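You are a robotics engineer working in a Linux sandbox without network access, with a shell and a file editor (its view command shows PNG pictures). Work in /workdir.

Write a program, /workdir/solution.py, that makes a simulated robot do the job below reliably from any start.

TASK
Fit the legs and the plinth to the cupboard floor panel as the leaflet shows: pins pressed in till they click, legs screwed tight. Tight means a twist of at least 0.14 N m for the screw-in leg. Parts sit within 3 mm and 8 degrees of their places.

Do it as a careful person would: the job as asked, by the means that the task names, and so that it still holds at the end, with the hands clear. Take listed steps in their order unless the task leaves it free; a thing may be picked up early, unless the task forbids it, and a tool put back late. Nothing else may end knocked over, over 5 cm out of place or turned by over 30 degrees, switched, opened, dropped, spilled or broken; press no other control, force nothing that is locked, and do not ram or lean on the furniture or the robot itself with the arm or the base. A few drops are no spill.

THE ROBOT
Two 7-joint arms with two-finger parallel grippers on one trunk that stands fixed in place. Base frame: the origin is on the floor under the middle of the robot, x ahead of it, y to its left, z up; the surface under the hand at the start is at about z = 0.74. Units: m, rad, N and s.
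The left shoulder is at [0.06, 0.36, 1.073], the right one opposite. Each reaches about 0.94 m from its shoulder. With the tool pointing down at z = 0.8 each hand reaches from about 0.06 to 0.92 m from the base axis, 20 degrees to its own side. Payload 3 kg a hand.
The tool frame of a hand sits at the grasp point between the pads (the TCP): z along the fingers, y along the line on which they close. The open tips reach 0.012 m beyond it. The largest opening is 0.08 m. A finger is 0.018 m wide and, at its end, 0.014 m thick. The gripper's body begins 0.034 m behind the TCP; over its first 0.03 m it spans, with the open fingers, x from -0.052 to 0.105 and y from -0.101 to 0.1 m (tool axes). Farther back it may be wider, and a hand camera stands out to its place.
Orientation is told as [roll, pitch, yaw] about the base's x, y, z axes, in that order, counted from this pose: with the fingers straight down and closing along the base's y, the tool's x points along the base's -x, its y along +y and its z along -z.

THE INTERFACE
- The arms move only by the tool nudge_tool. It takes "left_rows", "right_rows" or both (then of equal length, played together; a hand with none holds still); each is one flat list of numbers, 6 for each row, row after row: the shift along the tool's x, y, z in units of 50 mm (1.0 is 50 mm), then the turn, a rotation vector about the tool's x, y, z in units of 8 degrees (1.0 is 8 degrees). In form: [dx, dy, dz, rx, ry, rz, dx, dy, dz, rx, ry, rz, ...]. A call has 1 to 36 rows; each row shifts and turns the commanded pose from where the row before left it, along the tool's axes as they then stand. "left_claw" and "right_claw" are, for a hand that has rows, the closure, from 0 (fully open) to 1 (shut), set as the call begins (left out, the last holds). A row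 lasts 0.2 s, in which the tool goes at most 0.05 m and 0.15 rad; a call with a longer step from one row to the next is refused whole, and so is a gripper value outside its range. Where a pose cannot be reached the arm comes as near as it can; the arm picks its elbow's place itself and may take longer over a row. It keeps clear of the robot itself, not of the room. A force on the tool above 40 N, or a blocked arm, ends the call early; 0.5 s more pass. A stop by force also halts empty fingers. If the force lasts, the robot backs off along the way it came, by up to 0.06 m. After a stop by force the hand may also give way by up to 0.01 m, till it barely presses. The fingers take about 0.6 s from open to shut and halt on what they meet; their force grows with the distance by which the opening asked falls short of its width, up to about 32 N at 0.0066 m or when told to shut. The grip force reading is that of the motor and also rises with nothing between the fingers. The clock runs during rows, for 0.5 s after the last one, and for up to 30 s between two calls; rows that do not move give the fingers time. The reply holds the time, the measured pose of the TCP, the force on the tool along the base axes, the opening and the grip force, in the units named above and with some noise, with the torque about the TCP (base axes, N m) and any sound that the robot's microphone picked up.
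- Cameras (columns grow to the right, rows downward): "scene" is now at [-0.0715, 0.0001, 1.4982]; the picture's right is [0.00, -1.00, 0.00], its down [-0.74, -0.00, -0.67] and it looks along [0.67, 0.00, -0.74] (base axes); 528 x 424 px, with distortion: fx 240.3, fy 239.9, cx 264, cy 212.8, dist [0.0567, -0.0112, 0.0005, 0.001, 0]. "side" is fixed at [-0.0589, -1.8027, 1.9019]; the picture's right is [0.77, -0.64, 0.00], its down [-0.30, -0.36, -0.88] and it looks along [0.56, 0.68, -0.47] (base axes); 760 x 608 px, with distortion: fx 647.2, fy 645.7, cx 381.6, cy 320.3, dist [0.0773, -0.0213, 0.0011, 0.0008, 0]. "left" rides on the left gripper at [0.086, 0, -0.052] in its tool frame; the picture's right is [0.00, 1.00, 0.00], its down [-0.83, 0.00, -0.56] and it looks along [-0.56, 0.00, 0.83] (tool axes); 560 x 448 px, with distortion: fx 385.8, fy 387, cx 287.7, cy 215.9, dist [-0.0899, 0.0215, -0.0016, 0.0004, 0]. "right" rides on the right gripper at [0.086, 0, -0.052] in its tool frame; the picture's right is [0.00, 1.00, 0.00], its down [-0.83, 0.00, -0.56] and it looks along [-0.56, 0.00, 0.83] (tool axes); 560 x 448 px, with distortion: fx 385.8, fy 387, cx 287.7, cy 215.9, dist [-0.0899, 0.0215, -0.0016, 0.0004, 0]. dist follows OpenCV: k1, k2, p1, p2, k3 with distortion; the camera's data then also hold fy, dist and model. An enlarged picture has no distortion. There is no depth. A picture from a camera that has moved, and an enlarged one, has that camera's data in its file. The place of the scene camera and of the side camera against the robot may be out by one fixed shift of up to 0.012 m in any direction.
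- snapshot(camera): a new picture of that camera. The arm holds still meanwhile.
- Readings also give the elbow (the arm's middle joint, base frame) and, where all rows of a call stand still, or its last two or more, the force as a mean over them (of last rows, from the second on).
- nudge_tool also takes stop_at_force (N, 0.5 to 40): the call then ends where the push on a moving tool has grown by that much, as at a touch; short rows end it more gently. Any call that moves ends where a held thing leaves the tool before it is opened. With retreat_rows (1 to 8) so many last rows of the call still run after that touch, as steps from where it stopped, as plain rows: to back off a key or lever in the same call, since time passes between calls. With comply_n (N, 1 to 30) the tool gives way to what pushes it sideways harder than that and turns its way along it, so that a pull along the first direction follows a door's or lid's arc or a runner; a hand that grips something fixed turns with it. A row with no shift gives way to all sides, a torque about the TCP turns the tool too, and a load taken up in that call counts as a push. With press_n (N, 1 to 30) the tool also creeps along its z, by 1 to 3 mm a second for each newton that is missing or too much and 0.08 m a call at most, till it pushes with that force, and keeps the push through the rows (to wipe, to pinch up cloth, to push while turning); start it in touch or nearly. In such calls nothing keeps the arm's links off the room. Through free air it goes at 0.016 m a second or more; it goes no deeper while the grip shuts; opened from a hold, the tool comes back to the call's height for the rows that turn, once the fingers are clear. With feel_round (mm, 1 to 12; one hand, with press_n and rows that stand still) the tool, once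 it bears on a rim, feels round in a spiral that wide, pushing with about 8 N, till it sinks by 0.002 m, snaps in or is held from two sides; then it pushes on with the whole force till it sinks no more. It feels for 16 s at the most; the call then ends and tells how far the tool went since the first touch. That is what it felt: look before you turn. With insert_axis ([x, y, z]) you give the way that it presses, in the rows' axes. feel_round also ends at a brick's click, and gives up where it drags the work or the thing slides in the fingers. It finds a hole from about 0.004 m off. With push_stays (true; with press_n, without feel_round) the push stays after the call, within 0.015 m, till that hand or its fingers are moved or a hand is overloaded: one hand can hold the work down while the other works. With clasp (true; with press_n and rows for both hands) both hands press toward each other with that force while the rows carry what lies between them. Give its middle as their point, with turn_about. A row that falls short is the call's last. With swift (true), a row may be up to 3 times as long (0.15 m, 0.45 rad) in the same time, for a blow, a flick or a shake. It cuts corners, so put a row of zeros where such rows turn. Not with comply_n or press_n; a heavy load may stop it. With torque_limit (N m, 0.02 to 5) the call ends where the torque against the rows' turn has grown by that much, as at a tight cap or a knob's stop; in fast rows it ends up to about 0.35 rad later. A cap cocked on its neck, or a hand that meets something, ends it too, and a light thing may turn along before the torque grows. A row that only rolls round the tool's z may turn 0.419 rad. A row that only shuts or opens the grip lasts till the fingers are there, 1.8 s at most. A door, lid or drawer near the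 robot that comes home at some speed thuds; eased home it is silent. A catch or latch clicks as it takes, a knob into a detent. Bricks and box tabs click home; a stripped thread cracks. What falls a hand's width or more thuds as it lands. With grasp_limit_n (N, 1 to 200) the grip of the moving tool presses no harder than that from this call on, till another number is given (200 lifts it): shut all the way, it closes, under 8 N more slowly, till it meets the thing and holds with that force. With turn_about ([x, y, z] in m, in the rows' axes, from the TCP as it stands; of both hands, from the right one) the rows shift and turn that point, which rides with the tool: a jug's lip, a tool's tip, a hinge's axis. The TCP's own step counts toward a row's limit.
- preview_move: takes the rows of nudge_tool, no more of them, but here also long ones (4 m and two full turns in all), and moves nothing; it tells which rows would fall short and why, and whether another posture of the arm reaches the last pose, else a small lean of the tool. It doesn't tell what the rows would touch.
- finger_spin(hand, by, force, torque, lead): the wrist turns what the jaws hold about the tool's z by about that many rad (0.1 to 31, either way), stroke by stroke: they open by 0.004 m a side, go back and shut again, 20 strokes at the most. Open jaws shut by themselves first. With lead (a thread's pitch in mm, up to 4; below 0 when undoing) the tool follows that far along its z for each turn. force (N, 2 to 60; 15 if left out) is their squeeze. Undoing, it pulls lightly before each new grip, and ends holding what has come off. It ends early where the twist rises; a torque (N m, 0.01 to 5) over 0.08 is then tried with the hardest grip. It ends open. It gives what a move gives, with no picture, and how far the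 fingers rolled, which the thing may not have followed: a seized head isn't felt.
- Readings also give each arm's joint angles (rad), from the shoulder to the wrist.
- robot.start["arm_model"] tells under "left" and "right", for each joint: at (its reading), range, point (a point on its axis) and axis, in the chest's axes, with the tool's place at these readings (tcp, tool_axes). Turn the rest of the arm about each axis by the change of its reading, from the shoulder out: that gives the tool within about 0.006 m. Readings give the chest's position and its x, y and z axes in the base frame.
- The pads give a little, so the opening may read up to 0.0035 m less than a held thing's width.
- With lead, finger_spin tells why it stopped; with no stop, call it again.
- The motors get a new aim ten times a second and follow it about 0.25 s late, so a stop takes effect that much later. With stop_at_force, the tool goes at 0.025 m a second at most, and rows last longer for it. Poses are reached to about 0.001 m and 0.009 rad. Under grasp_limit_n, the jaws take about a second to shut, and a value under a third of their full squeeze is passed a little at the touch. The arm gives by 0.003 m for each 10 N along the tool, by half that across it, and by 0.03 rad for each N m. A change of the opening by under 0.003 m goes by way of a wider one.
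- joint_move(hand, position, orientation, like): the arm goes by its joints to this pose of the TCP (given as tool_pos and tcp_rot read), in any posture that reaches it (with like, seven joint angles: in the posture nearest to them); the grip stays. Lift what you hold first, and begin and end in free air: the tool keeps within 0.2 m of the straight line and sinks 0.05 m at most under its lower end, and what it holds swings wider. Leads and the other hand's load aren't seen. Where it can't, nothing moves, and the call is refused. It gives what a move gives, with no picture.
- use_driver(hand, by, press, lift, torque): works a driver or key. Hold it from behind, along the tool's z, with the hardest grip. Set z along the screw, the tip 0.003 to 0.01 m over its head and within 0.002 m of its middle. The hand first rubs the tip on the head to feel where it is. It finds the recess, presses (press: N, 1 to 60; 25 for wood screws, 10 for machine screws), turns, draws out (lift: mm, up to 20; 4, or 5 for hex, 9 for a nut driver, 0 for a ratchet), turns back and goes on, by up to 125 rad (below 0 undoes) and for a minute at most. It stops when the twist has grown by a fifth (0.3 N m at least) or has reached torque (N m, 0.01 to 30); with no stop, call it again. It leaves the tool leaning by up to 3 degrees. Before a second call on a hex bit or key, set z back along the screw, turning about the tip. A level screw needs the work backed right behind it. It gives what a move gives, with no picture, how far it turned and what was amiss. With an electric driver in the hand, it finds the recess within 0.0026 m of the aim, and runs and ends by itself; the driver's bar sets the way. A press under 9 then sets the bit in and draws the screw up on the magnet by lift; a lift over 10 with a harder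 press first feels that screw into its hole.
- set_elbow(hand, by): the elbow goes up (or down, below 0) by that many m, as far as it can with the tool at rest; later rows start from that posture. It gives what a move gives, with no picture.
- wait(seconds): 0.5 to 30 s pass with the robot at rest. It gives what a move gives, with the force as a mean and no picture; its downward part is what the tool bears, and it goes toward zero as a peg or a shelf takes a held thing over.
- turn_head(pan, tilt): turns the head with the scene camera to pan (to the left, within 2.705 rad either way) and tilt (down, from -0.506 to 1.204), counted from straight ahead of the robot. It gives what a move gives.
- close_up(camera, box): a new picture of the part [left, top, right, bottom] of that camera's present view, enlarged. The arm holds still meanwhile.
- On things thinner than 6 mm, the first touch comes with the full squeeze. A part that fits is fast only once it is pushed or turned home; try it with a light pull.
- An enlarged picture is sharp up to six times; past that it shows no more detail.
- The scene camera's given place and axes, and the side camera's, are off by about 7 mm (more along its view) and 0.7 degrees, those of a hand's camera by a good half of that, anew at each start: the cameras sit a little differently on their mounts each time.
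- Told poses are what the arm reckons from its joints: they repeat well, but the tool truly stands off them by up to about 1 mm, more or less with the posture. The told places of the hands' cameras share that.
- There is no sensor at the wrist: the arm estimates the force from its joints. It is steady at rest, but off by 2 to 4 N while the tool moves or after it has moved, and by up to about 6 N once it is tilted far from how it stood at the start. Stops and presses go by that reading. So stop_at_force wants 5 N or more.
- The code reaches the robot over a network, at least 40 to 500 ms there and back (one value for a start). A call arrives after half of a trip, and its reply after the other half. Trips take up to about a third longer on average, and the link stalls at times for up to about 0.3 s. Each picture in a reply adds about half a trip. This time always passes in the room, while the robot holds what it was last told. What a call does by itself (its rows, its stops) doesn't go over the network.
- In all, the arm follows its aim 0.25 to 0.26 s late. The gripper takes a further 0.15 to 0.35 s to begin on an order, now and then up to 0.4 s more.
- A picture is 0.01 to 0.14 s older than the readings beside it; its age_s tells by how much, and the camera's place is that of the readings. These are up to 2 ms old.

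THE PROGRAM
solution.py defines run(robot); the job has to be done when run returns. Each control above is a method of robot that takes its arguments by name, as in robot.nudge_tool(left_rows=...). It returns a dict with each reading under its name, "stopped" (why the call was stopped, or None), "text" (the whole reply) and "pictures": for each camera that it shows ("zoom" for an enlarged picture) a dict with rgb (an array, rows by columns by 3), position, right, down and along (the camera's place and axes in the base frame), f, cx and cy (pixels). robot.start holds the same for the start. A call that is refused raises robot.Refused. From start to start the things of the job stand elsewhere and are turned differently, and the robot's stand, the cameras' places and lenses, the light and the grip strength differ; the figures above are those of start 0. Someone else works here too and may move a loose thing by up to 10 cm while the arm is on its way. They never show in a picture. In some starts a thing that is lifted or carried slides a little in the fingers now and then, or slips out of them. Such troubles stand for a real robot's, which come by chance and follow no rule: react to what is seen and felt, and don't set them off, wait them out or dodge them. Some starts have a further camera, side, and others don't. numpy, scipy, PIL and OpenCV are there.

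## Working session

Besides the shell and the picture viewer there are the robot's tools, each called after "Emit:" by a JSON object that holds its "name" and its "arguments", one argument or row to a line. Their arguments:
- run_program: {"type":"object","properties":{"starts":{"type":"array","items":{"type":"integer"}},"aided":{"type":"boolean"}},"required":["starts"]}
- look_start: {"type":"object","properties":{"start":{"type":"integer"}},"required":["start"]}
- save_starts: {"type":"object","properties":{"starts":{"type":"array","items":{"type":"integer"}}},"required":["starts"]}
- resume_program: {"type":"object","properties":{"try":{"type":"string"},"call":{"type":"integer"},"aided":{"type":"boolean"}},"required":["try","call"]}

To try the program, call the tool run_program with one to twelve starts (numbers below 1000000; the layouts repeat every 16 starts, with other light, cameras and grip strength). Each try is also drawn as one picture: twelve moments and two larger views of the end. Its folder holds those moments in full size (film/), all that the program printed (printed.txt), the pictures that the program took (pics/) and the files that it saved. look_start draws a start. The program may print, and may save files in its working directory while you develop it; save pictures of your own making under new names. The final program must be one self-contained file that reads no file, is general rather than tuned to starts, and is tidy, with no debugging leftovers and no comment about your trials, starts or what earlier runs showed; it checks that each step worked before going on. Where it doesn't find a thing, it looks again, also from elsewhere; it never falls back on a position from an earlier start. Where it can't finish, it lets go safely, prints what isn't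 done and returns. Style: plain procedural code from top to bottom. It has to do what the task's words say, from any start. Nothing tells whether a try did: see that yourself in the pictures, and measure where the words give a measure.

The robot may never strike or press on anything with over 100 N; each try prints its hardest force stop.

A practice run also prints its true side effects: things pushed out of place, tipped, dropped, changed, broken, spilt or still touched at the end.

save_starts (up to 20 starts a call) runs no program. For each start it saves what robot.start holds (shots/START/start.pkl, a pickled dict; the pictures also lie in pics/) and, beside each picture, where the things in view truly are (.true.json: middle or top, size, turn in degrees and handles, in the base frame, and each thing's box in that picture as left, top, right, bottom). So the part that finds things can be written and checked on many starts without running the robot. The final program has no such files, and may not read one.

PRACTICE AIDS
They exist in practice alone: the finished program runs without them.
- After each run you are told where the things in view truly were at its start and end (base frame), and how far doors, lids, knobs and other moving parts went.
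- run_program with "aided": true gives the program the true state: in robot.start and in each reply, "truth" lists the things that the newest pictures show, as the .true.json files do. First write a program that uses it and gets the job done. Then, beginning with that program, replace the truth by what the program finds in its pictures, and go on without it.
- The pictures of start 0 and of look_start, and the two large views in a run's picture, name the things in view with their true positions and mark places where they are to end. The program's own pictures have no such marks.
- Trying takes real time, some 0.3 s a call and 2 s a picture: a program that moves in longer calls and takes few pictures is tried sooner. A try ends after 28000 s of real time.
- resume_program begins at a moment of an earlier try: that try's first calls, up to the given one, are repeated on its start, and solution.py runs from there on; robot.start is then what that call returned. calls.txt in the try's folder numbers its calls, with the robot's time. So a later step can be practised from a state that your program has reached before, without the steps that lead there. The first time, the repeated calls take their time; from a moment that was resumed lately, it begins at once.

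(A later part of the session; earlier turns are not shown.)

```bash
cd /workdir && cat src/k_plan.py
```

```text
# ---------------------------------------------------------------- grasps, and the choice of the next move

AZIMUTHS = np.arange(36) * 10 * DEG
SLACK = 7 * MM
STANDOFF = 45 * MM
MIRROR = np.array([1, -1, 1])


def back(by):
    return pose([0, 0, -by])


def holds(kind, tool, width):
    """Whether both pads, and nothing else of the hand, meet the part, and the hand can get there."""
    skin = carry(inverse(tool), kind.skin)
    skin = skin[np.linalg.norm(skin, axis=1) < 0.12]
    pinched = skin[(abs(skin[:, 0]) < 8 * MM) & (abs(skin[:, 2] - 1.5 * MM) < 8.5 * MM), 1]
    if len(pinched) < 4 or min(pinched.max(), -pinched.min()) < width / 2 - 1.2 * MM:
        return False
    skin = skin[::3]
    return shape_gap(hand_shape(width), skin).min() > -0.8 * MM and \
        shape_gap(hand_shape(width + SLACK), np.vstack([skin + UP * k * 8 * MM for k in range(4)])).min() > 1.5 * MM


def make_grasps(kind, grips):
    """A table of grasps, in rows of 36 azimuths, as poses of the tool in the part's frame.

    A grip names a point and a width (mm), tilts about the closing line (degrees), insets (mm, the first is the best),
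    a cost, and up to which tilt the part can be fitted from it; None if it serves to pass the part to the other hand.
    The plinth may also be tipped as the fingers close.
    """
    rows = []
    for point, width, tilts, insets, cost, fitting in grips:
        for tilt in tilts:
            for rank, inset in enumerate(insets):
                tools = [pose(np.array(point) * MM) @ turn(2, a) @ turn(1, tilt * DEG) @ DOWNWARD @ back(inset * MM)
                         for a in AZIMUTHS]
                valid = np.resize([holds(kind, T, width * MM) for T in (tools[:1] if kind.round else tools)], 36)
                askew = min(abs(tilt) % 90, -abs(tilt) % 90) / (45 if kind is PLINTH else 20)
                unseen = 0.3 * (np.cos(AZIMUTHS - np.pi * (kind is SOCKET)) < 0.3) * (kind in (SOCKET, CLIP))
                for tip in (0, -8, 8, -15, 15) if kind is PLINTH else (0,):
                    edge = pose([-16 * MM * (tip < 0), 0, 0])
                    costs = np.where(valid, cost + askew + 0.5 * rank + unseen + abs(tip) / 5, np.inf)
                    rows += [(T, edge @ turn(1, tip * DEG) @ inverse(edge) @ T, width * MM,
                              width * MM + SLACK + abs(tip) * 3.6 * MM, c, fitting is not None and abs(tilt) <= fitting,
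                              fitting is None and not 0 < tilt < 120)
                             for T, c in zip(tools, costs) if valid.any()]
    names = ("tool", "approach", "width", "opening", "cost", "fits", "passes")
    return Record(**{name: np.array(column) for name, column in zip(names, zip(*rows))})


def grasp_tables():
    around, near, across = range(-165, 181, 15), range(-45, 46, 15), (-105, -90, -75, 75, 90, 105)
    below = range(120, 241, 30)
    return {kind.name: make_grasps(kind, grips) for kind, grips in (
        (SOCKET, [((0, 0, 26), 38, range(-90, 91, 15), (2, 7), 0, 30),
                  ((0, 0, 2), 55.6, below, (4,), 1, None), ((0, 0, -3), 55.6, across, (2,), 1, None)]),
        (PIN, [((0, 0, 8), 13.9, around, (5.5, 8, 10, 11.5), 0, 30), ((0, 0, -11), 7.6, around, (6.5, 8.5), 0.3, None)]
         + [((0, 0, z), 13.9, across, (7, 9), 0.5, -1) for z in (3, -1, -4)]),
        (CLIP, [((0, 0, 6.6), 47.4, near, (7.5, 10, 12.5), 0, 30), ((-36, 0, 6.6), 17.8, near, (7.5, 10, 12.5), 1, 30),
                ((-11.4, 0, 6.6), 69.2, near, (7.5, 10, 12.5), 1.5, -1)]),
        (LEG, [((0, 0, 61.3), 54.6, range(-90, 91, 15), (0.7, 5), 0, 0), ((0, 0, 22), 31.8, across, (2,), 0.5, None),
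               ((0, 0, -11), 21, below, (2,), 1, None)]),
        (PLINTH, [((-8, 0, 89), 16, range(-40, 41, 10), (0,), 0, 40)]))}


def make_room(world, without):
    """Height maps for planning, with a bit for the owner of each cell: first all that is fixed, then each loose part."""
    others = [t for t in world.things if t is not without]
    loose, bare = [t for t in others if not t.fitted], Record(ground=np.full_like(world.ground, TABLE))
    fixed = heights_with(world, [t for t in others if t.fitted] + world.ghosts)
    layers = np.array([widened(fixed, CELL)] + [widened(heights_with(bare, [t]), 2 * CELL) for t in loose])
    heights = layers.max(axis=0)
    return Record(loose=loose, fixed=fixed, heights=heights, roomy=widened(heights, 3 * CELL),
                  owner=(1 << layers.argmax(axis=0)).astype(np.int32))


def crowding(room, points):
    """For each cloud of points: a cost for its closeness to other things, and the bits of the loose parts in its way."""
    index, level = cells(points), points[..., 2] - 1.2 * MM
    met = np.bitwise_or.reduce(room.owner.take(index) * (room.heights.take(index) > level), axis=1)
    cost = (room.roomy.take(index) > level).any(axis=1) + 5 * (met & 1)
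    return np.where((room.fixed.take(index) > level).any(axis=1), np.inf, cost), met >> 1


def hand_points(tools, openings):
    """The hand's surface at many poses, and a little way back from them."""
    tools = tools.astype(np.float32)
    parts = [(FINGER_CLOUD, 0.5), (FINGER_CLOUD * MIRROR, -0.5), (BODY_CLOUD, 0)]
    points = np.hstack([cloud.astype(np.float32) @ tools[:, :3, :3].transpose(0, 2, 1)
                        + (tools[:, :3, 3] + side * openings[:, None].astype(np.float32) * tools[:, :3, 1])[:, None]
                        for cloud, side in parts])
    return np.hstack([points, points[:, ::3] - np.float32(STANDOFF) * tools[:, None, :3, 2]])


def pose_costs(world, room, tools, openings, wanted):
    """For each arm and each of the wanted tool poses: what it costs to stand there, and the loose parts in the way."""
    costs, blockers = np.full((2, len(tools)), np.inf), np.zeros((2, len(tools)), np.int32)
    lean = np.arccos(np.clip(-tools[:, 2, 2], -1, 1))
    chosen = np.flatnonzero(wanted & (lean < 62 * DEG))
    if len(chosen):
        cost, blockers[:, chosen] = crowding(room, hand_points(tools[chosen], openings[chosen]))
        chosen, cost = chosen[cost < np.inf], cost[cost < np.inf]
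    for k, arm in enumerate(world.arms if len(chosen) else []):
        across = (2 * k - 1) * carry(arm.bench, tools[chosen, :3, 3])[:, 1]
        ease, forearm = postures(arm, tools[chosen])
        closeness, met = crowding(room, forearm - np.float32(8 * MM * UP))
        blockers[k, chosen] |= met
        costs[k, chosen] = np.where((ease > 0) & (across < 0.27), cost + closeness + 0.7 * lean[chosen]
                                    + 4 * np.maximum(0.25 - ease, 0) + 3 * np.maximum(across + 0.1, 0), np.inf)
    return costs, blockers


def named(room, bits):
    return [t for k, t in enumerate(room.loose) if bits >> k & 1]


def clearing_cost(room, bits):
    return sum((7 if t.kind is PLINTH else 5) * (bits >> k & 1) for k, t in enumerate(room.loose))


def misgivings(world, tools):
    """A cost for tool poses that are like one at which a grasp or a fit has failed."""
    return sum(3.0 * (np.linalg.norm(tools[:, :3, 3] - T[:3, 3], axis=1) < 20 * MM)
               * (np.minimum(tools[:, :3, 2] @ T[:3, 2], abs(tools[:, :3, 1] @ T[:3, 1])) > np.cos(22 * DEG))
               for T in world.failed)


def goal_costs(world, room, kind, goal):
    """For each arm and grasp: the cost of fitting the part, the parts in the way, and the turn of a round part."""
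    grasps = world.grasps[kind.name]
    costs, blockers = pose_costs(world, room, goal @ grasps.tool, grasps.width + SLACK, grasps.fits & (grasps.cost < np.inf))
    blockers = blockers | crowding(room, carry(goal, kind.skin[::3])[None])[1]
    if kind.thread:
        blockers[:] = np.bitwise_or.reduce(blockers[costs < np.inf])
    eyes = (goal @ grasps.tool @ world.arms[0].lens)[:, None, :3, 3]
    sight = goal[:3, 3] + np.linspace(0.15, 0.5, 8)[:, None] * (eyes - goal[:3, 3])
    unseen = (room.fixed.take(cells(sight)) > sight[..., 2]).any(axis=1) * (kind is PIN)
    costs = costs + clearing_cost(room, blockers) + 2.5 * unseen + misgivings(world, goal @ grasps.tool)
    used = asked = np.tile(np.arange(len(grasps.cost)), (2, 1))
    if kind.round:
        used = (costs.reshape(2, -1, 36).argmin(axis=2) + asked[:, ::36]).repeat(36, axis=1)
    return Record(goal=goal, cost=np.take_along_axis(costs, used, axis=1), turn=(used - asked) * 10 * DEG,
                  blockers=np.take_along_axis(blockers, used, axis=1))


def headroom(blocked):
    """The heights that parked parts must stay under: within the work area, and clear of the arm on blocked routes."""
    depths = np.where(footprint(WORK_AREA), np.float32(-1), np.float32(1))
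    for arm, tool in [stand for route in blocked for stand in route.stands]:
        points = np.vstack([carry(tool, hand_cloud(0.08)), postures(arm, tool[None])[1][0] - 10 * MM * UP])
        np.maximum.at(depths.reshape(-1), cells(points), -points[:, 2])
    return -widened(depths, 18 * MM)


def parkings(world, room, thing, attitude, blocked):
    """Poses in which the part would rest in that attitude on a level spot, out of the way; the best first."""
    kind, level = thing.kind, np.where(HOLLOW | footprint(CLUTTER), np.float32(-1), world.ground)
    skin = carry(attitude, kind.skin - kind.middle * [1, 1, 0])
    foot = skin[(skin[:, 2] < skin[:, 2].min() + 1 * MM) & (np.linalg.norm(skin[:, :2], axis=1) < 70 * MM)]
    spots = np.stack(np.meshgrid(np.arange(-160, 250, 20), np.arange(-340, 330, 20), 0), -1).reshape(-1, 3) * MM
    spots[:, 2] = level.take(cells(spots)) - skin[:, 2].min()
    poses = np.tile([turn(2, yaw) for yaw in AZIMUTHS[::3]], (len(spots), 1, 1))
    poses[:, :3, 3] = spots.repeat(12, axis=0)
    skin, foot, flip = skin[::len(skin) // 150 + 1], foot[::len(foot) // 30 + 1], [[1], [1], [-1], [1]]
    poses = poses[(poses[:, 2, 3] > -0.1) & (sunk(widened(-level, 8 * MM), poses * flip, foot) < 1.5 * MM)]
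    poses = poses[(sunk(widened(room.heights, 8 * MM), poses, skin) < 0.5 * MM) & (sunk(-headroom(blocked), poses * flip, skin) < 0)]
    points = skin[::4] @ poses[:, :3, :3].transpose(0, 2, 1) + poses[:, None, :3, 3]
    berth = np.where(points[..., 2].max(axis=1) > 48 * MM, 115 * MM, 50 * MM)

    def intrusion(place):
        return np.maximum(1 - np.linalg.norm(points[..., :2] - place[:2], axis=2).min(axis=1) / berth, 0)

    sacred = [np.array(at) * MM for at in SOCKET_HOLES + PIN_HOLES] + [centre_of(route.thing) for route in blocked]
    cost = (2 * np.linalg.norm(poses[:, :3, 3] - centre_of(thing), axis=1) + 30 * sum(intrusion(p) for p in sacred)
            + sum(4 * intrusion(centre_of(t)) + 2 * (np.linalg.norm(poses[:, :2, 3] - centre_of(t)[:2], axis=1) < 80 * MM)
                  for t in room.loose)
            + 2 * (kind is not PLINTH) * (solid_gap(SOCKET_RACK, poses[:, :3, 3] * [1, 1, 0] - 10 * MM * UP) < 0)
            + 20 * np.maximum(carry(world.arms[0].bench, poses[:, :3, 3])[:, 0] - 0.73, 0))
    order = np.argsort(cost)
    best = np.r_[order[:240], order[240:1800:7]]
    poses[:, 2, 3] += 0.8 * MM
    return Record(poses=poses[best] @ attitude @ pose(-kind.middle * [1, 1, 0]), cost=cost[best])


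def spot_costs(world, room, spots, tool, width):
    """For each arm and spot, what it costs to hold the part there with that grasp."""
    count = len(spots.poses)
    costs, blockers = pose_costs(world, room, spots.poses @ tool, np.full(count, width + SLACK), np.ones(count, bool))
    return np.where(blockers, np.inf, costs)


def best_parking(world, room, spots, k, tool, width):
    """The cost and the pose of the best of the spots for that arm with that grasp."""
    costs = spots.cost + spot_costs(world, room, spots, tool, width)[k]
    return (costs.min(), spots.poses[costs.argmin()]) if (costs < np.inf).any() else (np.inf, None)


def hands_apart(first, first_width, second, second_width):
    """Whether one hand can take over from the other: the second comes in, shuts, and the first backs off."""
    between = [inverse(first @ back(a * MM)) @ second @ back(b * MM) for a, b in ((0, 0), (0, 12), (0, 35), (12, 0), (35, 0))]
    cloud = np.vstack([hand_cloud(second_width + 2 * SLACK), finger_cloud(second_width)])
    return all(min(shape_gap(hand_shape(first_width + slack), carry(T, cloud)).min() for slack in (0, 2 * SLACK)) > 2.4 * MM
               for T in between)


def meeting_pose(world, room, left, right):
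    """Where in the air the part is handed over, given the left and the right hand's grasps; or None."""
    across, down = unit(right[:3, 2] - left[:3, 2]), right[:3, 2] + left[:3, 2] + 0.01 * left[:3, 0]
    ahead = unit(np.cross(down, across))
    ways = [(height + 0.08 * (abs(roll) + abs(swing)), pose([-0.03, 0, height]) @ turn(0, swing) @ turn(1, roll)
             @ pose(axes=[ahead, across, np.cross(ahead, across)])) for height in (0.08, 0.13, 0.2)
            for roll in AZIMUTHS[::3] - np.pi for swing in (0, 0.4, -0.4)]
    poses = np.array([T for _, T in sorted(ways, key=lambda w: w[0])])
    good = np.ones(len(poses), bool)
    for arm, grasp in zip(world.arms, (left, right)):
        for tools in (poses @ grasp, poses @ grasp @ back(0.1)):
            good &= (ease_of(arm, tools, room.roomy) > 0.15) & (sunk(room.roomy, tools, hand_cloud(0.08)) < -15 * MM)
    return poses[good.argmax()] if good.any() else None


def cheapest(costs, count, per_row):
    """Arms and grasps with the lowest costs, no more than so many from one row of the table."""
    chosen = []
    for k, n in zip(*np.unravel_index(np.argsort(costs, axis=None), costs.shape)):
        if costs[k, n] == np.inf or len(chosen) == count:
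            break
        if sum(k == j and n // 36 == m // 36 for j, m in chosen) < per_row:
            chosen.append((k, n))
    return chosen


def settled(thing):
    """The part's pose for planning: a round part's frame is turned so that its y axis is level."""
    T = upright(thing.pose) if thing.pose[2, 2] > np.cos(2.5 * DEG) else thing.pose
    return T @ turn(2, np.arctan2(T[2, 1], T[2, 0]) if T[2, 2] < 0.9999 else -heading(T)) if thing.kind.round else T


def routes(world, thing, goals, blocked, limit):
    """Ways, cheaper than the limit, that take the part to one of the goals or onto a spot from which it is easier."""
    kind, grasps, room, start = thing.kind, world.grasps[thing.kind.name], make_room(world, thing), settled(thing)
    picks, in_way = pose_costs(world, room, start @ grasps.approach, grasps.opening, grasps.cost < np.inf)
    picks = picks + grasps.cost + clearing_cost(room, in_way) + misgivings(world, start @ grasps.approach)
    ends, found = [goal_costs(world, room, kind, goal) for goal in goals], []

    def offer(cost, k, n, target, goal=None, bits=0, meeting=None, second=None):
        if cost < np.inf:
            j, m = (k, n) if second is None else (1 - k, second)
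            stands = (world.arms[k], start @ grasps.approach[n]), (world.arms[j], target @ grasps.tool[m])
            found.append(Record(cost=cost, thing=thing, start=start, arm=world.arms[k], grasp=n, target=target, goal=goal,
                                meeting=meeting, second=second, stands=stands, blockers=named(room, in_way[k, n] | bits)))

    def worth(cost):
        return cost < min([limit] + [r.cost for r in found])

    # Straight to a goal.
    for end in ends:
        for k, n in cheapest(picks + end.cost, 1, 1):
            offer(picks[k, n] + end.cost[k, n], k, n, end.goal @ turn(2, end.turn[k, n]), end.goal, end.blockers[k, n])
    rest_of_way = min([end.cost.min() for end in ends], default=0)
    again = 4 * thing.moves + rest_of_way
    if not worth(picks.min() + 3 + rest_of_way):
        return found

    # Onto a spot, standing.
    standing = parkings(world, room, thing, np.eye(4), blocked)
    if ends:
        fitting = grasps.cost + np.min([end.cost for end in ends], axis=0)
        onward = [spot_costs(world, room, standing, grasps.tool[m], grasps.width[m])[k] + fitting[k, m]
                  for k in (0, 1) for m in np.argsort(fitting[k], kind="stable")[:36:12]]
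        standing.cost += np.clip(np.min(onward, axis=0) - fitting.min(), 0, 9) if fitting.min() < np.inf else np.inf
    steep = -grasps.tool[:, 2, 2] > np.cos(62 * DEG)
    for k, n in cheapest(np.where(steep, picks + grasps.tool[:, 2, 2], np.inf), 6, 1):
        if worth(picks[k, n] + 3 + again):
            cost, spot = best_parking(world, room, standing, k, grasps.tool[n], grasps.width[n])
            offer(picks[k, n] + 3 + again + cost, k, n, spot)
    if start[2, 2] > 0.7 or kind in (CLIP, PLINTH):
        return found

    # By way of the other hand.
    for k, n in cheapest(np.where(grasps.passes, picks, np.inf), 6, 2):
        fitting = np.min([end.cost[1 - k] for end in ends], axis=0) if ends else np.where(grasps.fits, 0, np.inf)
        for _, m in cheapest((grasps.cost + fitting)[None], 110, 36)[::2] if worth(picks[k, n] + 4 + rest_of_way) else []:
            if hands_apart(grasps.tool[n], grasps.width[n], grasps.tool[m], grasps.width[m]):
                meeting = meeting_pose(world, room, *(grasps.tool[[n, m]][::1 - 2 * k]))
                end = min(ends, key=lambda e: e.cost[1 - k, m], default=None)
                if meeting is not None and end:
                    offer(picks[k, n] + 4 + grasps.cost[m] + end.cost[1 - k, m], k, n, end.goal @ turn(2, end.turn[1 - k, m]),
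                          end.goal, end.blockers[1 - k, m], meeting, m)
                elif meeting is not None:
                    cost, spot = best_parking(world, room, standing, 1 - k, grasps.tool[m], grasps.width[m])
                    offer(picks[k, n] + 4 + grasps.cost[m] + cost, k, n, spot, None, 0, meeting, m)
                break

    # Onto a spot, lying as it does, where there is room for a grasp from which it can be passed.
    if worth(picks.min() + 9 + again):
        lying = parkings(world, room, thing, pose(axes=start[:3, :3]), blocked)
        m = np.where(grasps.passes, grasps.cost + 5 * (start @ grasps.tool)[:, 2, 2], np.inf).argmin()
        lying.cost += np.minimum(spot_costs(world, room, lying, grasps.tool[m] @ back(2 * MM), grasps.width[m]).min(axis=0), 9)
        for k, n in cheapest(picks, 4, 1):
            cost, spot = best_parking(world, room, lying, k, grasps.tool[n], grasps.width[n])
            offer(picks[k, n] + 9 + again + cost, k, n, spot)
    return found


def next_route(world, things, goals, blocked=()):
    """The cheapest move for one of these parts, or else the move that takes something out of its way."""
    best = None
    for thing in sorted(things, key=lambda t: -t.pose[2, 2]):
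        best = min(routes(world, thing, goals, blocked, best.cost if best else np.inf) + [best] * bool(best),
                   key=lambda r: r.cost, default=None)
    if best and best.blockers:
        blocked = list(blocked) + [best]
        return next_route(world, [t for t in best.blockers if all(t is not r.thing for r in blocked)], [], blocked)
    return best


KINDS = (SOCKET, PIN, CLIP, LEG, PLINTH)
GOALS = [(SOCKET, [pose([x * MM, y * MM, 0.7 * MM]) @ turn(2, np.pi * (x > 0)) for x, y in SOCKET_HOLES]),
         (PIN, [pose([x * MM, y * MM, 4.7 * MM]) for x, y in PIN_HOLES]),
         (CLIP, [pose([x * MM, y * MM, 5.5 * MM]) for x, y in SOCKET_HOLES if x < 0]),
         (LEG, [pose([x * MM, y * MM, 34.2 * MM]) for x, y in SOCKET_HOLES]),
         (PLINTH, [pose([-111.3 * MM, 0, 0])])]
```

```bash
cd /workdir && cat src/l_hand.py
```

```text
# ---------------------------------------------------------------- taking, passing and putting down

def other_arm(world, arm):
    return world.arms[arm is world.arms[0]]


def close_view(arm, kind, T):
    return picture(arm, carry(T, kind.middle), 2 * kind.radius + 30 * MM)


def measure_grip(world, arm, more_views=()):
    """See how the part sits in the fingers; it may have slid along the pads or turned between them."""
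    thing = arm.held
    views = [close_view(arm, thing.kind, thing.pose)] + list(more_views)
    tool = tool_of(arm)
    best, grade = refit(world, thing, thing.pose, views, tool, (0.7, 0.7, 0.7, 0.3, 1, 1), (2.5, 1.5, 1, 0.7))
    slides = [(0, 0, 0), (0, 6, 0), (5, 0, 0), (-5, 0, 0), (0, 0, 15), (0, 0, -15)][:1 if grade > 0.7 else 6]
    fits = [refit(world, thing, tool @ pose([x * MM, 0, z * MM]) @ turn(1, tilt * DEG) @ arm.grip, views, tool,
                  (5, 0.7, 5, 0.5, 10, 5), (8, 6, 4, 2.5, 1.5, 1, 0.7)) for x, z, tilt in slides]
    best, grade = max([(best, grade + 0.07)] + fits, key=lambda fit: fit[1])
    if grade > 0.45:
        thing.pose, arm.grip = best, inverse(tool) @ best
    return grade > 0.45


def check_grip(world, arm, more_views=()):
    if not measure_grip(world, arm, more_views):
        raise Setback("the %s isn't seen properly in the %s hand" % (arm.held.kind.name, arm.hand))


def close_in(world, arm, thing, T, n):
    """From the standoff, go in with grasp number n and shut the fingers on the part."""
    grasps = world.grasps[thing.kind.name]
    target = T @ grasps.approach[n]
    settle(arm, target @ back(STANDOFF))
    for short, step in ((8 * MM, 0.01), (0, 0.005)):
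        move(arm, [target @ back(short)], step, stop_at_force=9)
        if pose_gap(tool_of(arm), target @ back(short))[0] > 2.5 * MM:
            break
    else:
        stay(arm, opening=0)
        if -3.5 * MM < arm.opening - grasps.width[n] < 2 * MM:
            offset = pose_step(inverse(tool_of(arm)) @ target) * [1, 0, 1, 0, 1, 1]
            arm.held, arm.width, arm.grip = thing, arm.opening, step_pose(offset) @ inverse(grasps.tool[n])
            return
        stay(arm, opening=grasps.opening[n])
    world.failed.append(target)
    move(arm, [target @ back(STANDOFF)], 0.015)
    raise Setback("the %s hand got no hold of a %s" % (arm.hand, thing.kind.name))


def pick_up(world, route):
    arm, thing, n, T = route.arm, route.thing, route.grasp, route.start
    kind, grasps = thing.kind, world.grasps[thing.kind.name]
    standoff = grasps.approach[n] @ back(STANDOFF)
    travel(world, arm, shifted(T @ standoff, 0.07 * UP), grasps.opening[n])
    views = [picture(arm)]
    review(world, views)
    if world.trails:
        raise Setback("something has been moved")
    T = confirm(world, thing, T, views)
    glide(arm, [T @ standoff], 0.02, stop_at_force=12)
    thing.origin = T = confirm(world, thing, T, views + [close_view(arm, kind, T)])
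    try:
        close_in(world, arm, thing, T, n)
    except Setback:
        forget(world, thing)
        raise
    here = aim_of(arm)
    out = UP if T[2, 2] > 0.995 or kind is PLINTH else -here[:3, 2]
    reply = move(arm, [shifted(here, 32 * MM * out)], 0.008, stop_at_force=16)
    if reply["stopped"]:
        world.failed.append(here)
        move(arm, [here], 0.008, stop_at_force=10)
        let_go(arm)
        forget(world, thing)
        raise Setback("a %s doesn't come free" % kind.name)
    glide(arm, [shifted(here, 32 * MM * out + 30 * MM * UP)], 0.02)
    check_grip(world, arm)


def let_go(arm, slack=SLACK):
    """Open the fingers a little and draw them back."""
    arm.held = None
    stay(arm, 2, min(arm.width + slack + 1 * MM, 0.08))
    clear = aim_of(arm) @ back(STANDOFF)
    if move(arm, [clear, clear], 0.012)["stopped"]:
        glide(arm, [clear], 0.012)


def hand_over(world, route):
    """Pass the part to the other hand, which takes it in a better way."""
    giver, taker, thing = route.arm, other_arm(world, route.arm), route.thing
    grasps, m = world.grasps[thing.kind.name], route.second
    travel(world, giver, route.meeting @ inverse(giver.grip))
    check_grip(world, giver)
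    T, views = thing.pose, []
    travel(world, taker, T @ grasps.tool[m] @ back(0.1), grasps.width[m] + 2 * SLACK)
    for distance in (0.08, STANDOFF):
        glide(taker, [T @ grasps.tool[m] @ back(distance)], 0.02)
        views.append(close_view(taker, thing.kind, T))
        T, grade = refit(world, thing, T, views, T, (2, 2, 2, 1.5, 1.5, 1.5))
    stay(giver)
    if grade < 0.45:
        raise Setback("the %s hand doesn't see the %s that it is to take" % (taker.hand, thing.kind.name))
    close_in(world, taker, thing, T, m)
    let_go(giver, 2 * SLACK)
    glide(giver, [aim_of(giver) @ back(0.055)], 0.03)
    rest(world, giver)
    check_grip(world, taker)
    return taker


def unload(arm, idle):
    """Ease off till the hand barely presses; idle is the force that is read in free air."""
    for _ in range(3):
        if arm.force[2] - idle[2] > 4:
            move(arm, [shifted(aim_of(arm), (arm.force[2] - idle[2] - 2) / 1.9 * MM * UP)])


def set_down(world, arm, spot):
    thing = arm.held
    travel(world, arm, shifted(spot, 16 * MM * UP) @ inverse(arm.grip))
    deeper = 3.3 * MM if measure_grip(world, arm) else 10 * MM
    settle(arm, shifted(spot, 8 * MM * UP) @ inverse(arm.grip))
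    idle = arm.force
    move(arm, [shifted(spot, -deeper * UP) @ inverse(arm.grip)], 0.003, stop_at_force=5)
    unload(arm, idle)
    thing.moves += 1
    let_go(arm)
    confirm(world, thing, spot, [close_view(arm, thing.kind, spot)])


def lay_aside(world, arm):
    """Put the held part down on a free spot: standing if the grip allows it, else as it lay."""
    room = make_room(world, arm.held)
    for attitude in (np.eye(4), pose(axes=arm.held.origin[:3, :3])):
        spots = parkings(world, room, arm.held, attitude, ())
        spot = best_parking(world, room, spots, HANDS.index(arm.hand), inverse(arm.grip), arm.width)[1]
        if spot is not None:
            return set_down(world, arm, spot)
    set_down(world, arm, arm.held.origin)


# ---------------------------------------------------------------- fitting the parts

TIGHT = 0.25


def seated(kind, T, goal):
    distance, angle = mismatch(kind, T, goal)
    return distance < 3 * MM and abs(T[2, 3] - goal[2, 3]) < 2 * MM and angle < 6 * DEG


def socket_under(world, place, views):
    """The socket at a place, with its pose brought up to date; till it is pinned it may have been turned."""
    socket = min((t for t in world.things if t.kind is SOCKET and t.fitted), key=lambda t: pose_gap(t.pose, place)[0])
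    fits = [refit(world, socket, socket.pose @ turn(2, twist * DEG), views, socket.pose, (1, 1, 0.5, 0.3, 0.3, 2))
            for twist in (0, 9, -9, 18, -18, 27, -27)]
    T, grade = max([(fits[0][0], fits[0][1] + 0.04)] + fits[1:], key=lambda fit: fit[1])
    if grade > 0.5:
        socket.pose = T
    if not seated(SOCKET, socket.pose, socket.goal):
        socket.fitted = False
        raise Setback("a socket has turned out of its place")
    return socket


def line_up(world, arm, target):
    """Hold the part over its place and look at both. Gives the target as its mouth lies, and as its seat lies."""
    kind, helper = arm.held.kind, other_arm(world, arm)
    above = shifted(target, (kind.entry + min(0.8 * kind.radius, 40 * MM)) * UP)
    travel(world, arm, above @ inverse(arm.grip))
    if kind is PLINTH:
        end = carry(above, [0, 0.1 if helper.hand == "left" else -0.1, 0.03])
        try:
            views = look(world, [helper], end, 0.28, np.sign(end[1]) * -70 * DEG, 48 * DEG)
        except Setback:
            views = []
        check_grip(world, arm, views)
    else:
        check_grip(world, arm)
    if kind in (SOCKET, PLINTH):
        return target, target
    socket = socket_under(world, target, [picture(arm, target[:3, 3], 0.12)])
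    off = (socket.pose[:3, 3] - socket.goal[:3, 3]) * [1, 1, 0]
    mouth = shifted(socket.goal, off) @ turn(2, heading(socket.pose) - heading(socket.goal)) @ inverse(socket.goal) @ target
    return mouth, shifted(mouth, target[:3, 3] + off - mouth[:3, 3])


def rise(arm, target):
    """How high the held part is over its seat."""
    return arm.held.pose[2, 3] - target[2, 3]


def press(arm, force, **options):
    """Push down with that force; gives the reply's text. Under the load the arm yields outward, so aim a little inward."""
    inward = unit((arm.points[0] - arm.tool[:3, 3]) * [1, 1, 0]) * (0 if "feel_round" in options else 0.3)
    return stay(arm, 3, press_n=force, insert_axis=(unit(inward - UP) @ arm.tool[:3, :3]).tolist(), **options)["text"]


def insert(world, arm, target):
    """Lower the part into its place, feeling for the hole if it bears on the rim. Gives "clicked", "in" or None."""
    kind = arm.held.kind
    mouth, target = line_up(world, arm, target)
    settle(arm, shifted(mouth, (kind.entry + 5 * MM) * UP) @ inverse(arm.grip))
    idle, seat, entered = arm.force, shifted(target, kind.thread * UP), (kind.entry - 2 * MM) * UP
    stops = [shifted(mouth, entered), shifted(target, entered), shifted(seat, -3 * MM * UP)]
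    heard = move(arm, [T @ inverse(arm.grip) for T in stops], 0.004, stop_at_force=7)["text"]
    height = np.inf
    if 5.5 * MM < rise(arm, seat) < (kind.entry - kind.thread - 4 * MM):
        heard += press(arm, 10)
    while 5.5 * MM < rise(arm, seat) < height - 3 * MM and "snap" not in heard:
        height = rise(arm, seat)
        heard += press(arm, 14, feel_round=2.5)
    if rise(arm, seat) < 5.5 * MM and "snap" not in heard:
        heard += press(arm, kind.push)
    unload(arm, idle)
    if kind is PIN and "snap" not in heard:
        measure_grip(world, arm)
    if "snap" in heard or rise(arm, seat) < (5.5 if kind is PIN else 2) * MM:
        return "clicked" if "snap" in heard else "in"
    move(arm, [shifted(aim_of(arm), (kind.entry + 8 * MM - rise(arm, target)) * UP)], 0.008, stop_at_force=20)


def press_home(arm, target):
    """Push on a pin with the shut fingertips; tells whether it clicked."""
    axes = aim_of(arm)[:3, :3]
    over = pose(carry(target, (PIN.hi[2] + 9 * MM) * UP), axes) @ back(12 * MM)
    glide(arm, [shifted(over, 25 * MM * UP), over], 0.012, opening=0)
    heard = move(arm, [shifted(over, -5 * MM * UP)], 0.003, stop_at_force=6)["text"] + press(arm, 30) + press(arm, 30)
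    glide(arm, [over, over @ back(30 * MM)], 0.012)
    glide(arm, [aim_of(arm)] * 3, opening=0.03)
    return "snap" in heard


def screw_tight(world, arm, target):
    """Turn the leg till the twist has risen and the leg is seen to sit down on its socket."""
    leg, arm.held = arm.held, None
    for _ in range(4):
        grasp = pose(carry(leg.pose, [0, 0, 62 * MM]), swung(tool_of(arm), UP, -UP)[:3, :3])
        distance, angle = pose_gap(grasp, tool_of(arm))
        if angle > 1.5 * DEG or distance > 1.5 * MM:
            stay(arm, opening=0.07)
            settle(arm, grasp)
        reply = take_readings(arm, arm.robot.finger_spin(hand=arm.hand, by=31, force=20, torque=TIGHT, lead=4))
        arm.aim, views = arm.tool, [close_view(arm, LEG, leg.pose)]
        fits = [refit(world, leg, shifted(target, z * MM * UP), views, target, (0.7, 0.7, 3, 0.5, 0.5, 5)) for z in (0, 4, 8, 12)]
        leg.pose, grade = max(fits, key=lambda fit: fit[1])
        if grade < 0.35:
            return False
        if "torque asked for" in reply["text"] and seated(LEG, leg.pose, target):
            return True
    return False


def check_seat(world, arm, thing, target):
    """See that a part sits in its place, from more sides if it doesn't show well."""
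    views = [close_view(arm, thing.kind, target)]
    glide(arm, [shifted(aim_of(arm), 0.06 * UP)])
    views.append(picture(arm))
    for yaw in (-150, -30, 90, None):
        thing.pose, grade = refit(world, thing, target, views, target, (1.5, 1.5, 1, 0.5, 0.5, 3), (2.5, 1.5, 1, 0.7))
        if grade > 0.55 and seated(thing.kind, thing.pose, thing.goal):
            return
        if yaw is not None:
            views += look(world, [arm], centre_of(thing), 0.18 + thing.kind.radius, yaw * DEG, 30 * DEG)
    forget(world, thing)
    raise Setback("a %s doesn't sit right" % thing.kind.name)


def fit(world, arm, route):
    """Put the held part into its place and see that it sits there."""
    thing, target, outcome = route.thing, route.target, None
    for _ in range(3):
        outcome = outcome or insert(world, arm, target)
    if not outcome:
        world.failed.append(target @ inverse(arm.grip))
        raise Setback("a %s doesn't go into its place" % thing.kind.name)
    thing.goal = route.goal
    thing.fitted = screw_tight(world, arm, target) if thing.kind is LEG else outcome == "clicked"
    let_go(arm, 2 * SLACK if thing.kind is LEG else SLACK)
    if thing.kind is PIN and not thing.fitted:
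        thing.fitted = press_home(arm, target)
    if thing.fitted:
        thing.pose = target
    elif thing.kind is LEG:
        confirm(world, thing, thing.pose, [close_view(arm, LEG, thing.pose)])
        print("Not done: a leg is in its socket but didn't come tight")
    else:
        check_seat(world, arm, thing, target)
    thing.fitted = True


# ---------------------------------------------------------------- the job

def open_goals(world, goals):
    return [goal for goal in goals if not any(t.fitted and t.goal is goal for t in world.things)]


def recover(world):
    """After a setback: empty the hands with care, and look for what has gone astray."""
    for arm in sorted(world.arms, key=lambda a: a.held is not None):
        take_readings(arm, world.robot.wait(seconds=0.5))
        if slipped(arm):
            forget(world, arm.held, dropped=True)
            arm.held = None
        if arm.held:
            lay_aside(world, arm)
        elif not arm.resting:
            arm.aim = arm.tool
            glide(arm, [aim_of(arm) @ back(STANDOFF)], 0.02)
    search(world)


def advance(world, kind, goals):
    """One move toward the step of the leaflet that is due."""
    route = next_route(world, [t for t in world.things if t.kind is kind and not t.fitted], goals)
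    if route is None:
        return False
    pick_up(world, route)
    arm = route.arm if route.meeting is None else hand_over(world, route)
    if route.goal is None:
        set_down(world, arm, route.target)
    else:
        fit(world, arm, route)
    return True


def set_up(world):
    """Find the panel, the true places of the cameras, and the parts."""
    find_bench(world)
    views = survey(world)
    for arm in world.arms:
        if calibrate(arm, [v for v in views if v.arm is arm]) < 0.45:
            raise Setback("the panel's edges aren't seen clearly")
    world.ground = fixed_heights(table_edge(views))
    take_stock(world, views)
    world.ready = True


def assemble(world):
    """Work through the leaflet move by move, till all is done or nothing helps any more."""
    setbacks, surveys = 0, 0
    for _ in range(80):
        due = [(kind, open_goals(world, goals)) for kind, goals in GOALS if open_goals(world, goals)]
        if not due or setbacks > 5 or surveys > 2:
            return
        try:
            if setbacks:
                recover(world)
            if not world.ready:
                set_up(world)
            if not advance(world, *due[0]):
                surveys += 1
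                views = survey(world, surveys * 40 * DEG)
                world.ghosts += [t for t in world.things if not t.fitted]
                world.things = [t for t in world.things if t.fitted]
                take_stock(world, views)
            setbacks = 0
        except (Setback, world.robot.Refused) as setback:
            print("Setback:", setback)
            setbacks += 1


def withdraw(world, arm):
    """Leave on the bench what the hand still holds, and put the hand away."""
    try:
        if arm.held:
            lay_aside(world, arm)
    except (Setback, world.robot.Refused):
        if arm.held:
            move(arm, [shifted(aim_of(arm), -0.35 * UP)], 0.01, stop_at_force=6)
            let_go(arm)
    try:
        rest(world, arm)
    except (Setback, world.robot.Refused) as setback:
        print("Setback:", setback)


def run(robot):
    world = Record(robot=robot, arms=[make_arm(robot, hand) for hand in HANDS], ready=False, things=[], trails=[],
                   ghosts=[], missed=[], failed=[], ground=fixed_heights(0.255), grasps=grasp_tables())
    assemble(world)
    for arm in world.arms:
        withdraw(world, arm)
    for kind, goals in GOALS:
        if open_goals(world, goals):
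            print("Not done: %d x %s" % (len(open_goals(world, goals)), kind.name))
```

```bash
cd /workdir && cat dev/ov.sh dev/lg.sh; dev/ov.sh 021 | grep -A1 -E "start(26|27|28|29|30)" | cut -c1-1500; grep -c leant runs/021*/log.txt
```

```text
#!/bin/sh
# ov.sh run : short overview, only what is out of the ordinary
for d in /workdir/runs/$1*; do echo "== $(basename $d)"; python - $d/log.txt <<'P'
import sys,re
out=[];call=0
for l in open(sys.argv[1]):
    l=l.rstrip()
    m=re.match(r'    #(\d+)',l)
    if m:
        call=m.group(1)
        if re.search('thud|crack|left the|no longer|leant|out of reach|passed its limit',l): out.append('[%s %s]'%(call,l.split('|')[-1][-60:]))
        if 'feel_round' in l: out.append('feel')
        continue
    if l.startswith('ROUTE none'): out.append('NOROUTE')
    elif l.startswith('ROUTE'): out.append('%s:%s%s%s'%(call,l.split()[1][:3],'H'*('HAND' in l),'P'*('PARK' in l)))
    elif l.startswith('INSERT None'): out.append('miss')
    elif l.startswith('SETBACK'): out.append('<%s %s>'%(call,l[8:70]))
    elif l.startswith('STOCK') and 'False' in l: out.append('STOCK-False')
    elif l.startswith(('END','CRASH')): out.append(l)
    elif l.startswith('UNWIND'): out.append('unwind')
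    elif l.startswith('SEATED False'): out.append(l)
print(' '.join(out))
P
done
#!/bin/sh
# lg.sh run from to : log lines between two call numbers
awk -v a=$2 -v b=$3 '/^    #/{n=substr($1,2)+0} /^STATE/{n=$2+1} n>=a&&n<=b' /workdir/runs/$1/log.txt | sed -e 's/stops so far: [0-9]*, the hardest at [0-9]* N//; s/the [a-z]* tool went since the first touch/went/; s/nudge_ //; s/stop_at_force/saf/; s/stopped in row \([0-9]*\) ([a-z]* hand): the force on the tool changed.*/STOP row \1/; s/^    #/#/; s/  */ /g' | cut -c1-${4:-200}
== 021_start26
51:soc <54 something has been moved> 63:soc 89:soc [99 ng left the tool; the commanded pose is now the measured one] <99 a socket has slipped out of the left hand> 107:soc feel 130:soc 153:soc unwind feel 182:pin feel 205:pin feel 232:legP 252:pin feel 278:pliP 297:pinP [309 mething outside); the commanded pose is now the measured one] [310  stops so far: 1] <310 the right hand got no hold of a pin> 318:pinP [329 mething outside); the commanded pose is now the measured one] <330 the right hand got no hold of a pin> 338:pinP [346 mething outside); the commanded pose is now the measured one] <347 the right hand got no hold of a pin> 355:pinP [364 mething outside); the commanded pose is now the measured one] <365 the right hand got no hold of a pin> 373:pinP [384 mething outside); the commanded pose is now the measured one] <385 the right hand got no hold of a pin> 393:pinP [401 mething outside); the commanded pose is now the measured one] <402 the right hand got no hold of a pin> END real 931 cpu 152 calls 404
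== 021_start27
unwind 55:soc 79:soc 104:soc 129:soc 152:pin 175:pin 198:pin unwind unwind 227:pin feel 251:cli 279:cli 304:leg feel 343:leg 373:leg 396:leg 424:pli <425 a plinth isn't where it was> STOCK-False STOCK-False NOROUTE unwind STOCK-False NOROUTE unwind unwind unwind STOCK-False NOROUTE unwind unwind unwind unwind STOCK-False END real 1686 cpu 231 calls 618
== 021_start28
51:soc feel 75:soc 97:soc 123:soc 149:pin unwind feel 175:pin feel 202:pin feel 229:legP 248:legP 267:pinP 288:pinH feel 337:cli NOROUTE unwind NOROUTE NOROUTE unwind unwind END real 1296 cpu 236 calls 534
== 021_start29
53:soc 78:soc 104:soc unwind 135:soc miss 167:pin 189:pin 219:pliP 238:pin 260:pinP 278:pinH unwind feel 320:cli 343:cliP 365:cli SEATED False socket [ 0.1 -0.1  0.2 -0.1  0.  -7.9] <381 a socket has turned out of its place> 393:soc <406 a socket doesn't come free> 415:soc <431 a socket doesn't come free> 440:soc 462:cli 488:leg 520:leg [529 ng left the tool; the commanded pose is now the measured one] <529 a leg has slipped out of the right hand> 538:leg 576:leg 609:leg 638:pli unwind END real 1587 cpu 153 calls 670
== 021_start30
52:soc 76:soc feel 102:soc unwind 130:soc feel 156:pin unwind feel 185:pin feel 208:pliP unwind 227:pin feel miss feel feel miss feel feel 273:legP 296:legP 315:pin feel 339:cli 366:cli 391:leg 420:leg <423 a leg isn't where it was> 432:leg 460:leg unwind 485:legH 532:pli <533 a plinth isn't where it was> STOCK-False STOCK-False NOROUTE STOCK-False NOROUTE unwind STOCK-False NOROUTE unwind unwind unwind STOCK-False END real 1764 cpu 254 calls 718
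runs/021_start17/log.txt:0
runs/021_start23/log.txt:0
runs/021_start24/log.txt:0
runs/021_start25/log.txt:0
runs/021_start26/log.txt:7
runs/021_start27/log.txt:0
runs/021_start28/log.txt:0
runs/021_start29/log.txt:0
runs/021_start30/log.txt:0
runs/021_start31/log.txt:0
```

```bash
cd /workdir && cat dev/trace.py; ls runs/021_start29 | head -30
```

```text
# ================================================================ development tracing
import pickle, time, os, io, traceback
np.set_printoptions(precision=1, suppress=True, linewidth=220)
OUT = open('log.txt', 'w'); STATE = Record(calls=0, world=None, robot=None, t0=time.time(), pics=0, step=0, last=None)
os.makedirs('dbg', exist_ok=True)
def say(*a): print(*a, file=OUT, flush=True)
def P(T): return '(%.1f,%.1f,%.1f t%.1f y%.1f)' % (*(T[:3, 3] * 1000), angle_between(abs(T[2, 2]) * UP + T[:3, 2] * [1, 1, 0], UP) / DEG, heading(T) / DEG)
def D(A, B): return str(pose_step(inverse(A) @ B) / np.repeat([MM, DEG], 3))
class Proxy:
    def __init__(s, robot): s.r = robot; s.start = robot.start; s.Refused = robot.Refused
    def __getattr__(s, name):
        def call(**kw):
            r = getattr(s.r, name)(**kw); STATE.calls += 1; STATE.last = r
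            if name == 'close_up': return r
            hand = kw.get('hand') or ('left' if 'left_rows' in kw else 'right')
            odd = [l[:200] for l in r['text'].split('\n') if l and not l.startswith(('left_', 'right_', 'chest', 'head ', 'time', 'truth', 'left joints', 'right joints'))]
            opts = {k.replace(hand + '_', ''): (len(v) // 6 if 'rows' in k else round(v, 2) if isinstance(v, float) else v) for k, v in kw.items() if k not in ('hand', 'insert_axis')}
            w = STATE.world; arm = w and w.arms[hand == 'right']
            where = P(inverse(arm.bench) @ told_tool(r, hand)) if arm else ''
            say('    #%d %.0fs' % (STATE.calls, r['time']), hand[0], name[:6], ' '.join('%s=%s' % kv for kv in opts.items()), where, 'F', np.array(r[hand + '_wrist_force']), 'o%.1f' % (r[hand + '_opening'] * 1000), ' | '.join(odd), np.array(r[hand + '_joint angles']) if name != 'nudge_tool' and name != 'wait' or 'reach' in r['text'] else '')
            return r
        return call
class Pk(pickle.Pickler):
    def persistent_id(s, o):
        if isinstance(o, Proxy): return 'robot'
        if isinstance(o, Record) and any(o is k for k in KINDS): return o.name
        for i, g in enumerate(g for _, gs in GOALS for g in gs):
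            if o is g: return str(i)
        if isinstance(o, dict) and STATE.world and o is STATE.world.grasps: return 'grasps'
class Uk(pickle.Unpickler):
    def persistent_load(s, n): return [g for _, gs in GOALS for g in gs][int(n)] if n.isdigit() else STATE.robot if n == 'robot' else grasp_tables() if n == 'grasps' else {k.name: k for k in KINDS}[n]
def draw(v, items, name):
    im = (255 * (v.rgb[..., ::-1] / 255.) ** (1 / 1.4)).astype(np.uint8)
    for n, (shape, T) in enumerate(items):
        p, w = visible_edges(shape, (inverse(T) @ v.camera)[:3, 3])
        for u in project(v, carry(T, p)):
            if 0 <= u[0] < im.shape[1] - 2 and 0 <= u[1] < im.shape[0] - 2: im[int(u[1] + .5):int(u[1] + 2.5), int(u[0] + .5):int(u[0] + 2.5)] = [(0, 255, 255), (255, 0, 255)][n]
    cv2.imwrite('dbg/%s.jpg' % name, im)
def wrap(name, before=None, after=None):
    f = globals()[name]
    def g(*a, **k):
        if before: before(*a, **k)
        r = f(*a, **k)
        if after: after(r, *a, **k)
        return r
    globals()[name] = g
def a_refit(r, world, thing, T, views, frame, spreads, *x):
    if thing.fitted and T is not thing.pose and mismatch(thing.kind, T, thing.pose)[1] > 0.01: return
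    say('  refit', thing.kind.name, 'grade %.2f' % r[1], P(r[0]), 'moved', pose_step(inverse(frame) @ r[0] @ inverse(T) @ frame) / np.repeat([MM, DEG], 3))
    for i, v in list(enumerate(views))[-2:]:
        if not hasattr(v, 'tag'): v.tag = '%03d_%s%d' % (STATE.calls, thing.kind.name, i)
        if r[1] > getattr(v, 'best', -9) or thing is not v.arm.held: v.best = r[1]; draw(v, [(thing.kind, r[0])], v.tag)
    if r[1] < 0.6:
        with open('dbg/%03d_refit.pkl' % STATE.calls, 'wb') as f: Pk(f).dump((world, thing, T, [Record(**{**vars(v), 'tones': None}) for v in views], frame, spreads))
wrap('refit', None, a_refit)
def a_route(r, world, things, goals, spare=()):
    if len(spare): return
    if r is None: return say('ROUTE none', [(t.kind.name, P(t.pose)) for t in things])
    G = world.grasps[r.thing.kind.name]
    say('ROUTE', r.thing.kind.name, P(r.thing.pose), r.arm.hand, 'c%.1f' % r.cost, 'tool', P(r.start @ G.approach[r.grasp]), 'mis%d w%d' % (angle_between(-G.tool[r.grasp][:3, 2], UP) / DEG, G.width[r.grasp] * 1000), 'HAND' * (r.meeting is not None), 'PARK' * (r.goal is None), '->', P(r.target), 'real %.0f cpu %.0f' % (time.time() - STATE.t0, time.process_time()))
wrap('next_route', None, a_route)
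def b_adv(world, kind, goals):
    with open('dbg/state%03d.pkl' % STATE.calls, 'wb') as f: Pk(f).dump(world)
    say('STATE', STATE.calls)
wrap('advance', b_adv)
wrap('find_bench', lambda w: setattr(STATE, 'world', w))
wrap('calibrate', None, lambda r, arm, v: say('CAL', arm.hand, round(r, 2), pose_step(arm.mount) * 1000, P(arm.bench)))
wrap('take_stock', None, lambda r, w, *a: say('STOCK', r, ' '.join('%s%s%.2f' % (t.kind.name[:2], P(t.pose), t.grade) for t in w.things if not t.fitted and not hasattr(t, 'told') and not setattr(t, 'told', 1))))
wrap('forget', lambda w, t, *a, **k: say('FORGET', t.kind.name, P(t.pose)))
wrap('measure_grip', None, lambda r, w, arm, *a: say('  grip', pose_step(arm.grip @ DOWNWARD)[:3] * 1000, 'axis', arm.grip[:3, 2] * 100))
wrap('line_up', None, lambda r, w, arm, T: say('  lineup mouth', P(r[0]), 'seat', P(r[1])))
wrap('insert', None, lambda r, w, arm, T: say('INSERT', r))
wrap('press', None, lambda r, arm, *a, **k: arm.held and say('  held at', P(arm.held.pose)))
wrap('seated', None, lambda r, kind, T, goal: say('SEATED', r, kind.name, D(goal, T)))
wrap('unwind', lambda arm: say('UNWIND', arm.hand, arm.joints))
_init = Setback.__init__
Setback.__init__ = lambda s, *a: (say('SETBACK', *a), Exception.__init__(s, *a))[1]
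_run = run
def run(robot):
    STATE.robot = Proxy(robot)
    try:
        if 'arm_model' in robot.start and robot.start['time'] < 0.5: _run(STATE.robot)
        else:
            path = open('/workdir/dev/resume.txt').read().strip()
            STATE.world = world = Uk(open(path, 'rb')).load(); STATE.calls = int(path[-7:-4])
            vars(world).setdefault('ready', True); vars(world).setdefault('missed', []); vars(world).setdefault('ghosts', [])
            if os.path.exists('/workdir/dev/extra.py'): exec(open('/workdir/dev/extra.py').read(), globals(), dict(world=world))
            else:
                assemble(world)
                for arm in world.arms: withdraw(world, arm)
    except Exception:
        say('CRASH', traceback.format_exc()); print('CRASH')
    say('END real %.0f cpu %.0f calls %d' % (time.time() - STATE.t0, time.process_time(), STATE.calls))
calls.txt
dbg
film
film.png
log.txt
pics
printed.txt
solution.py
```

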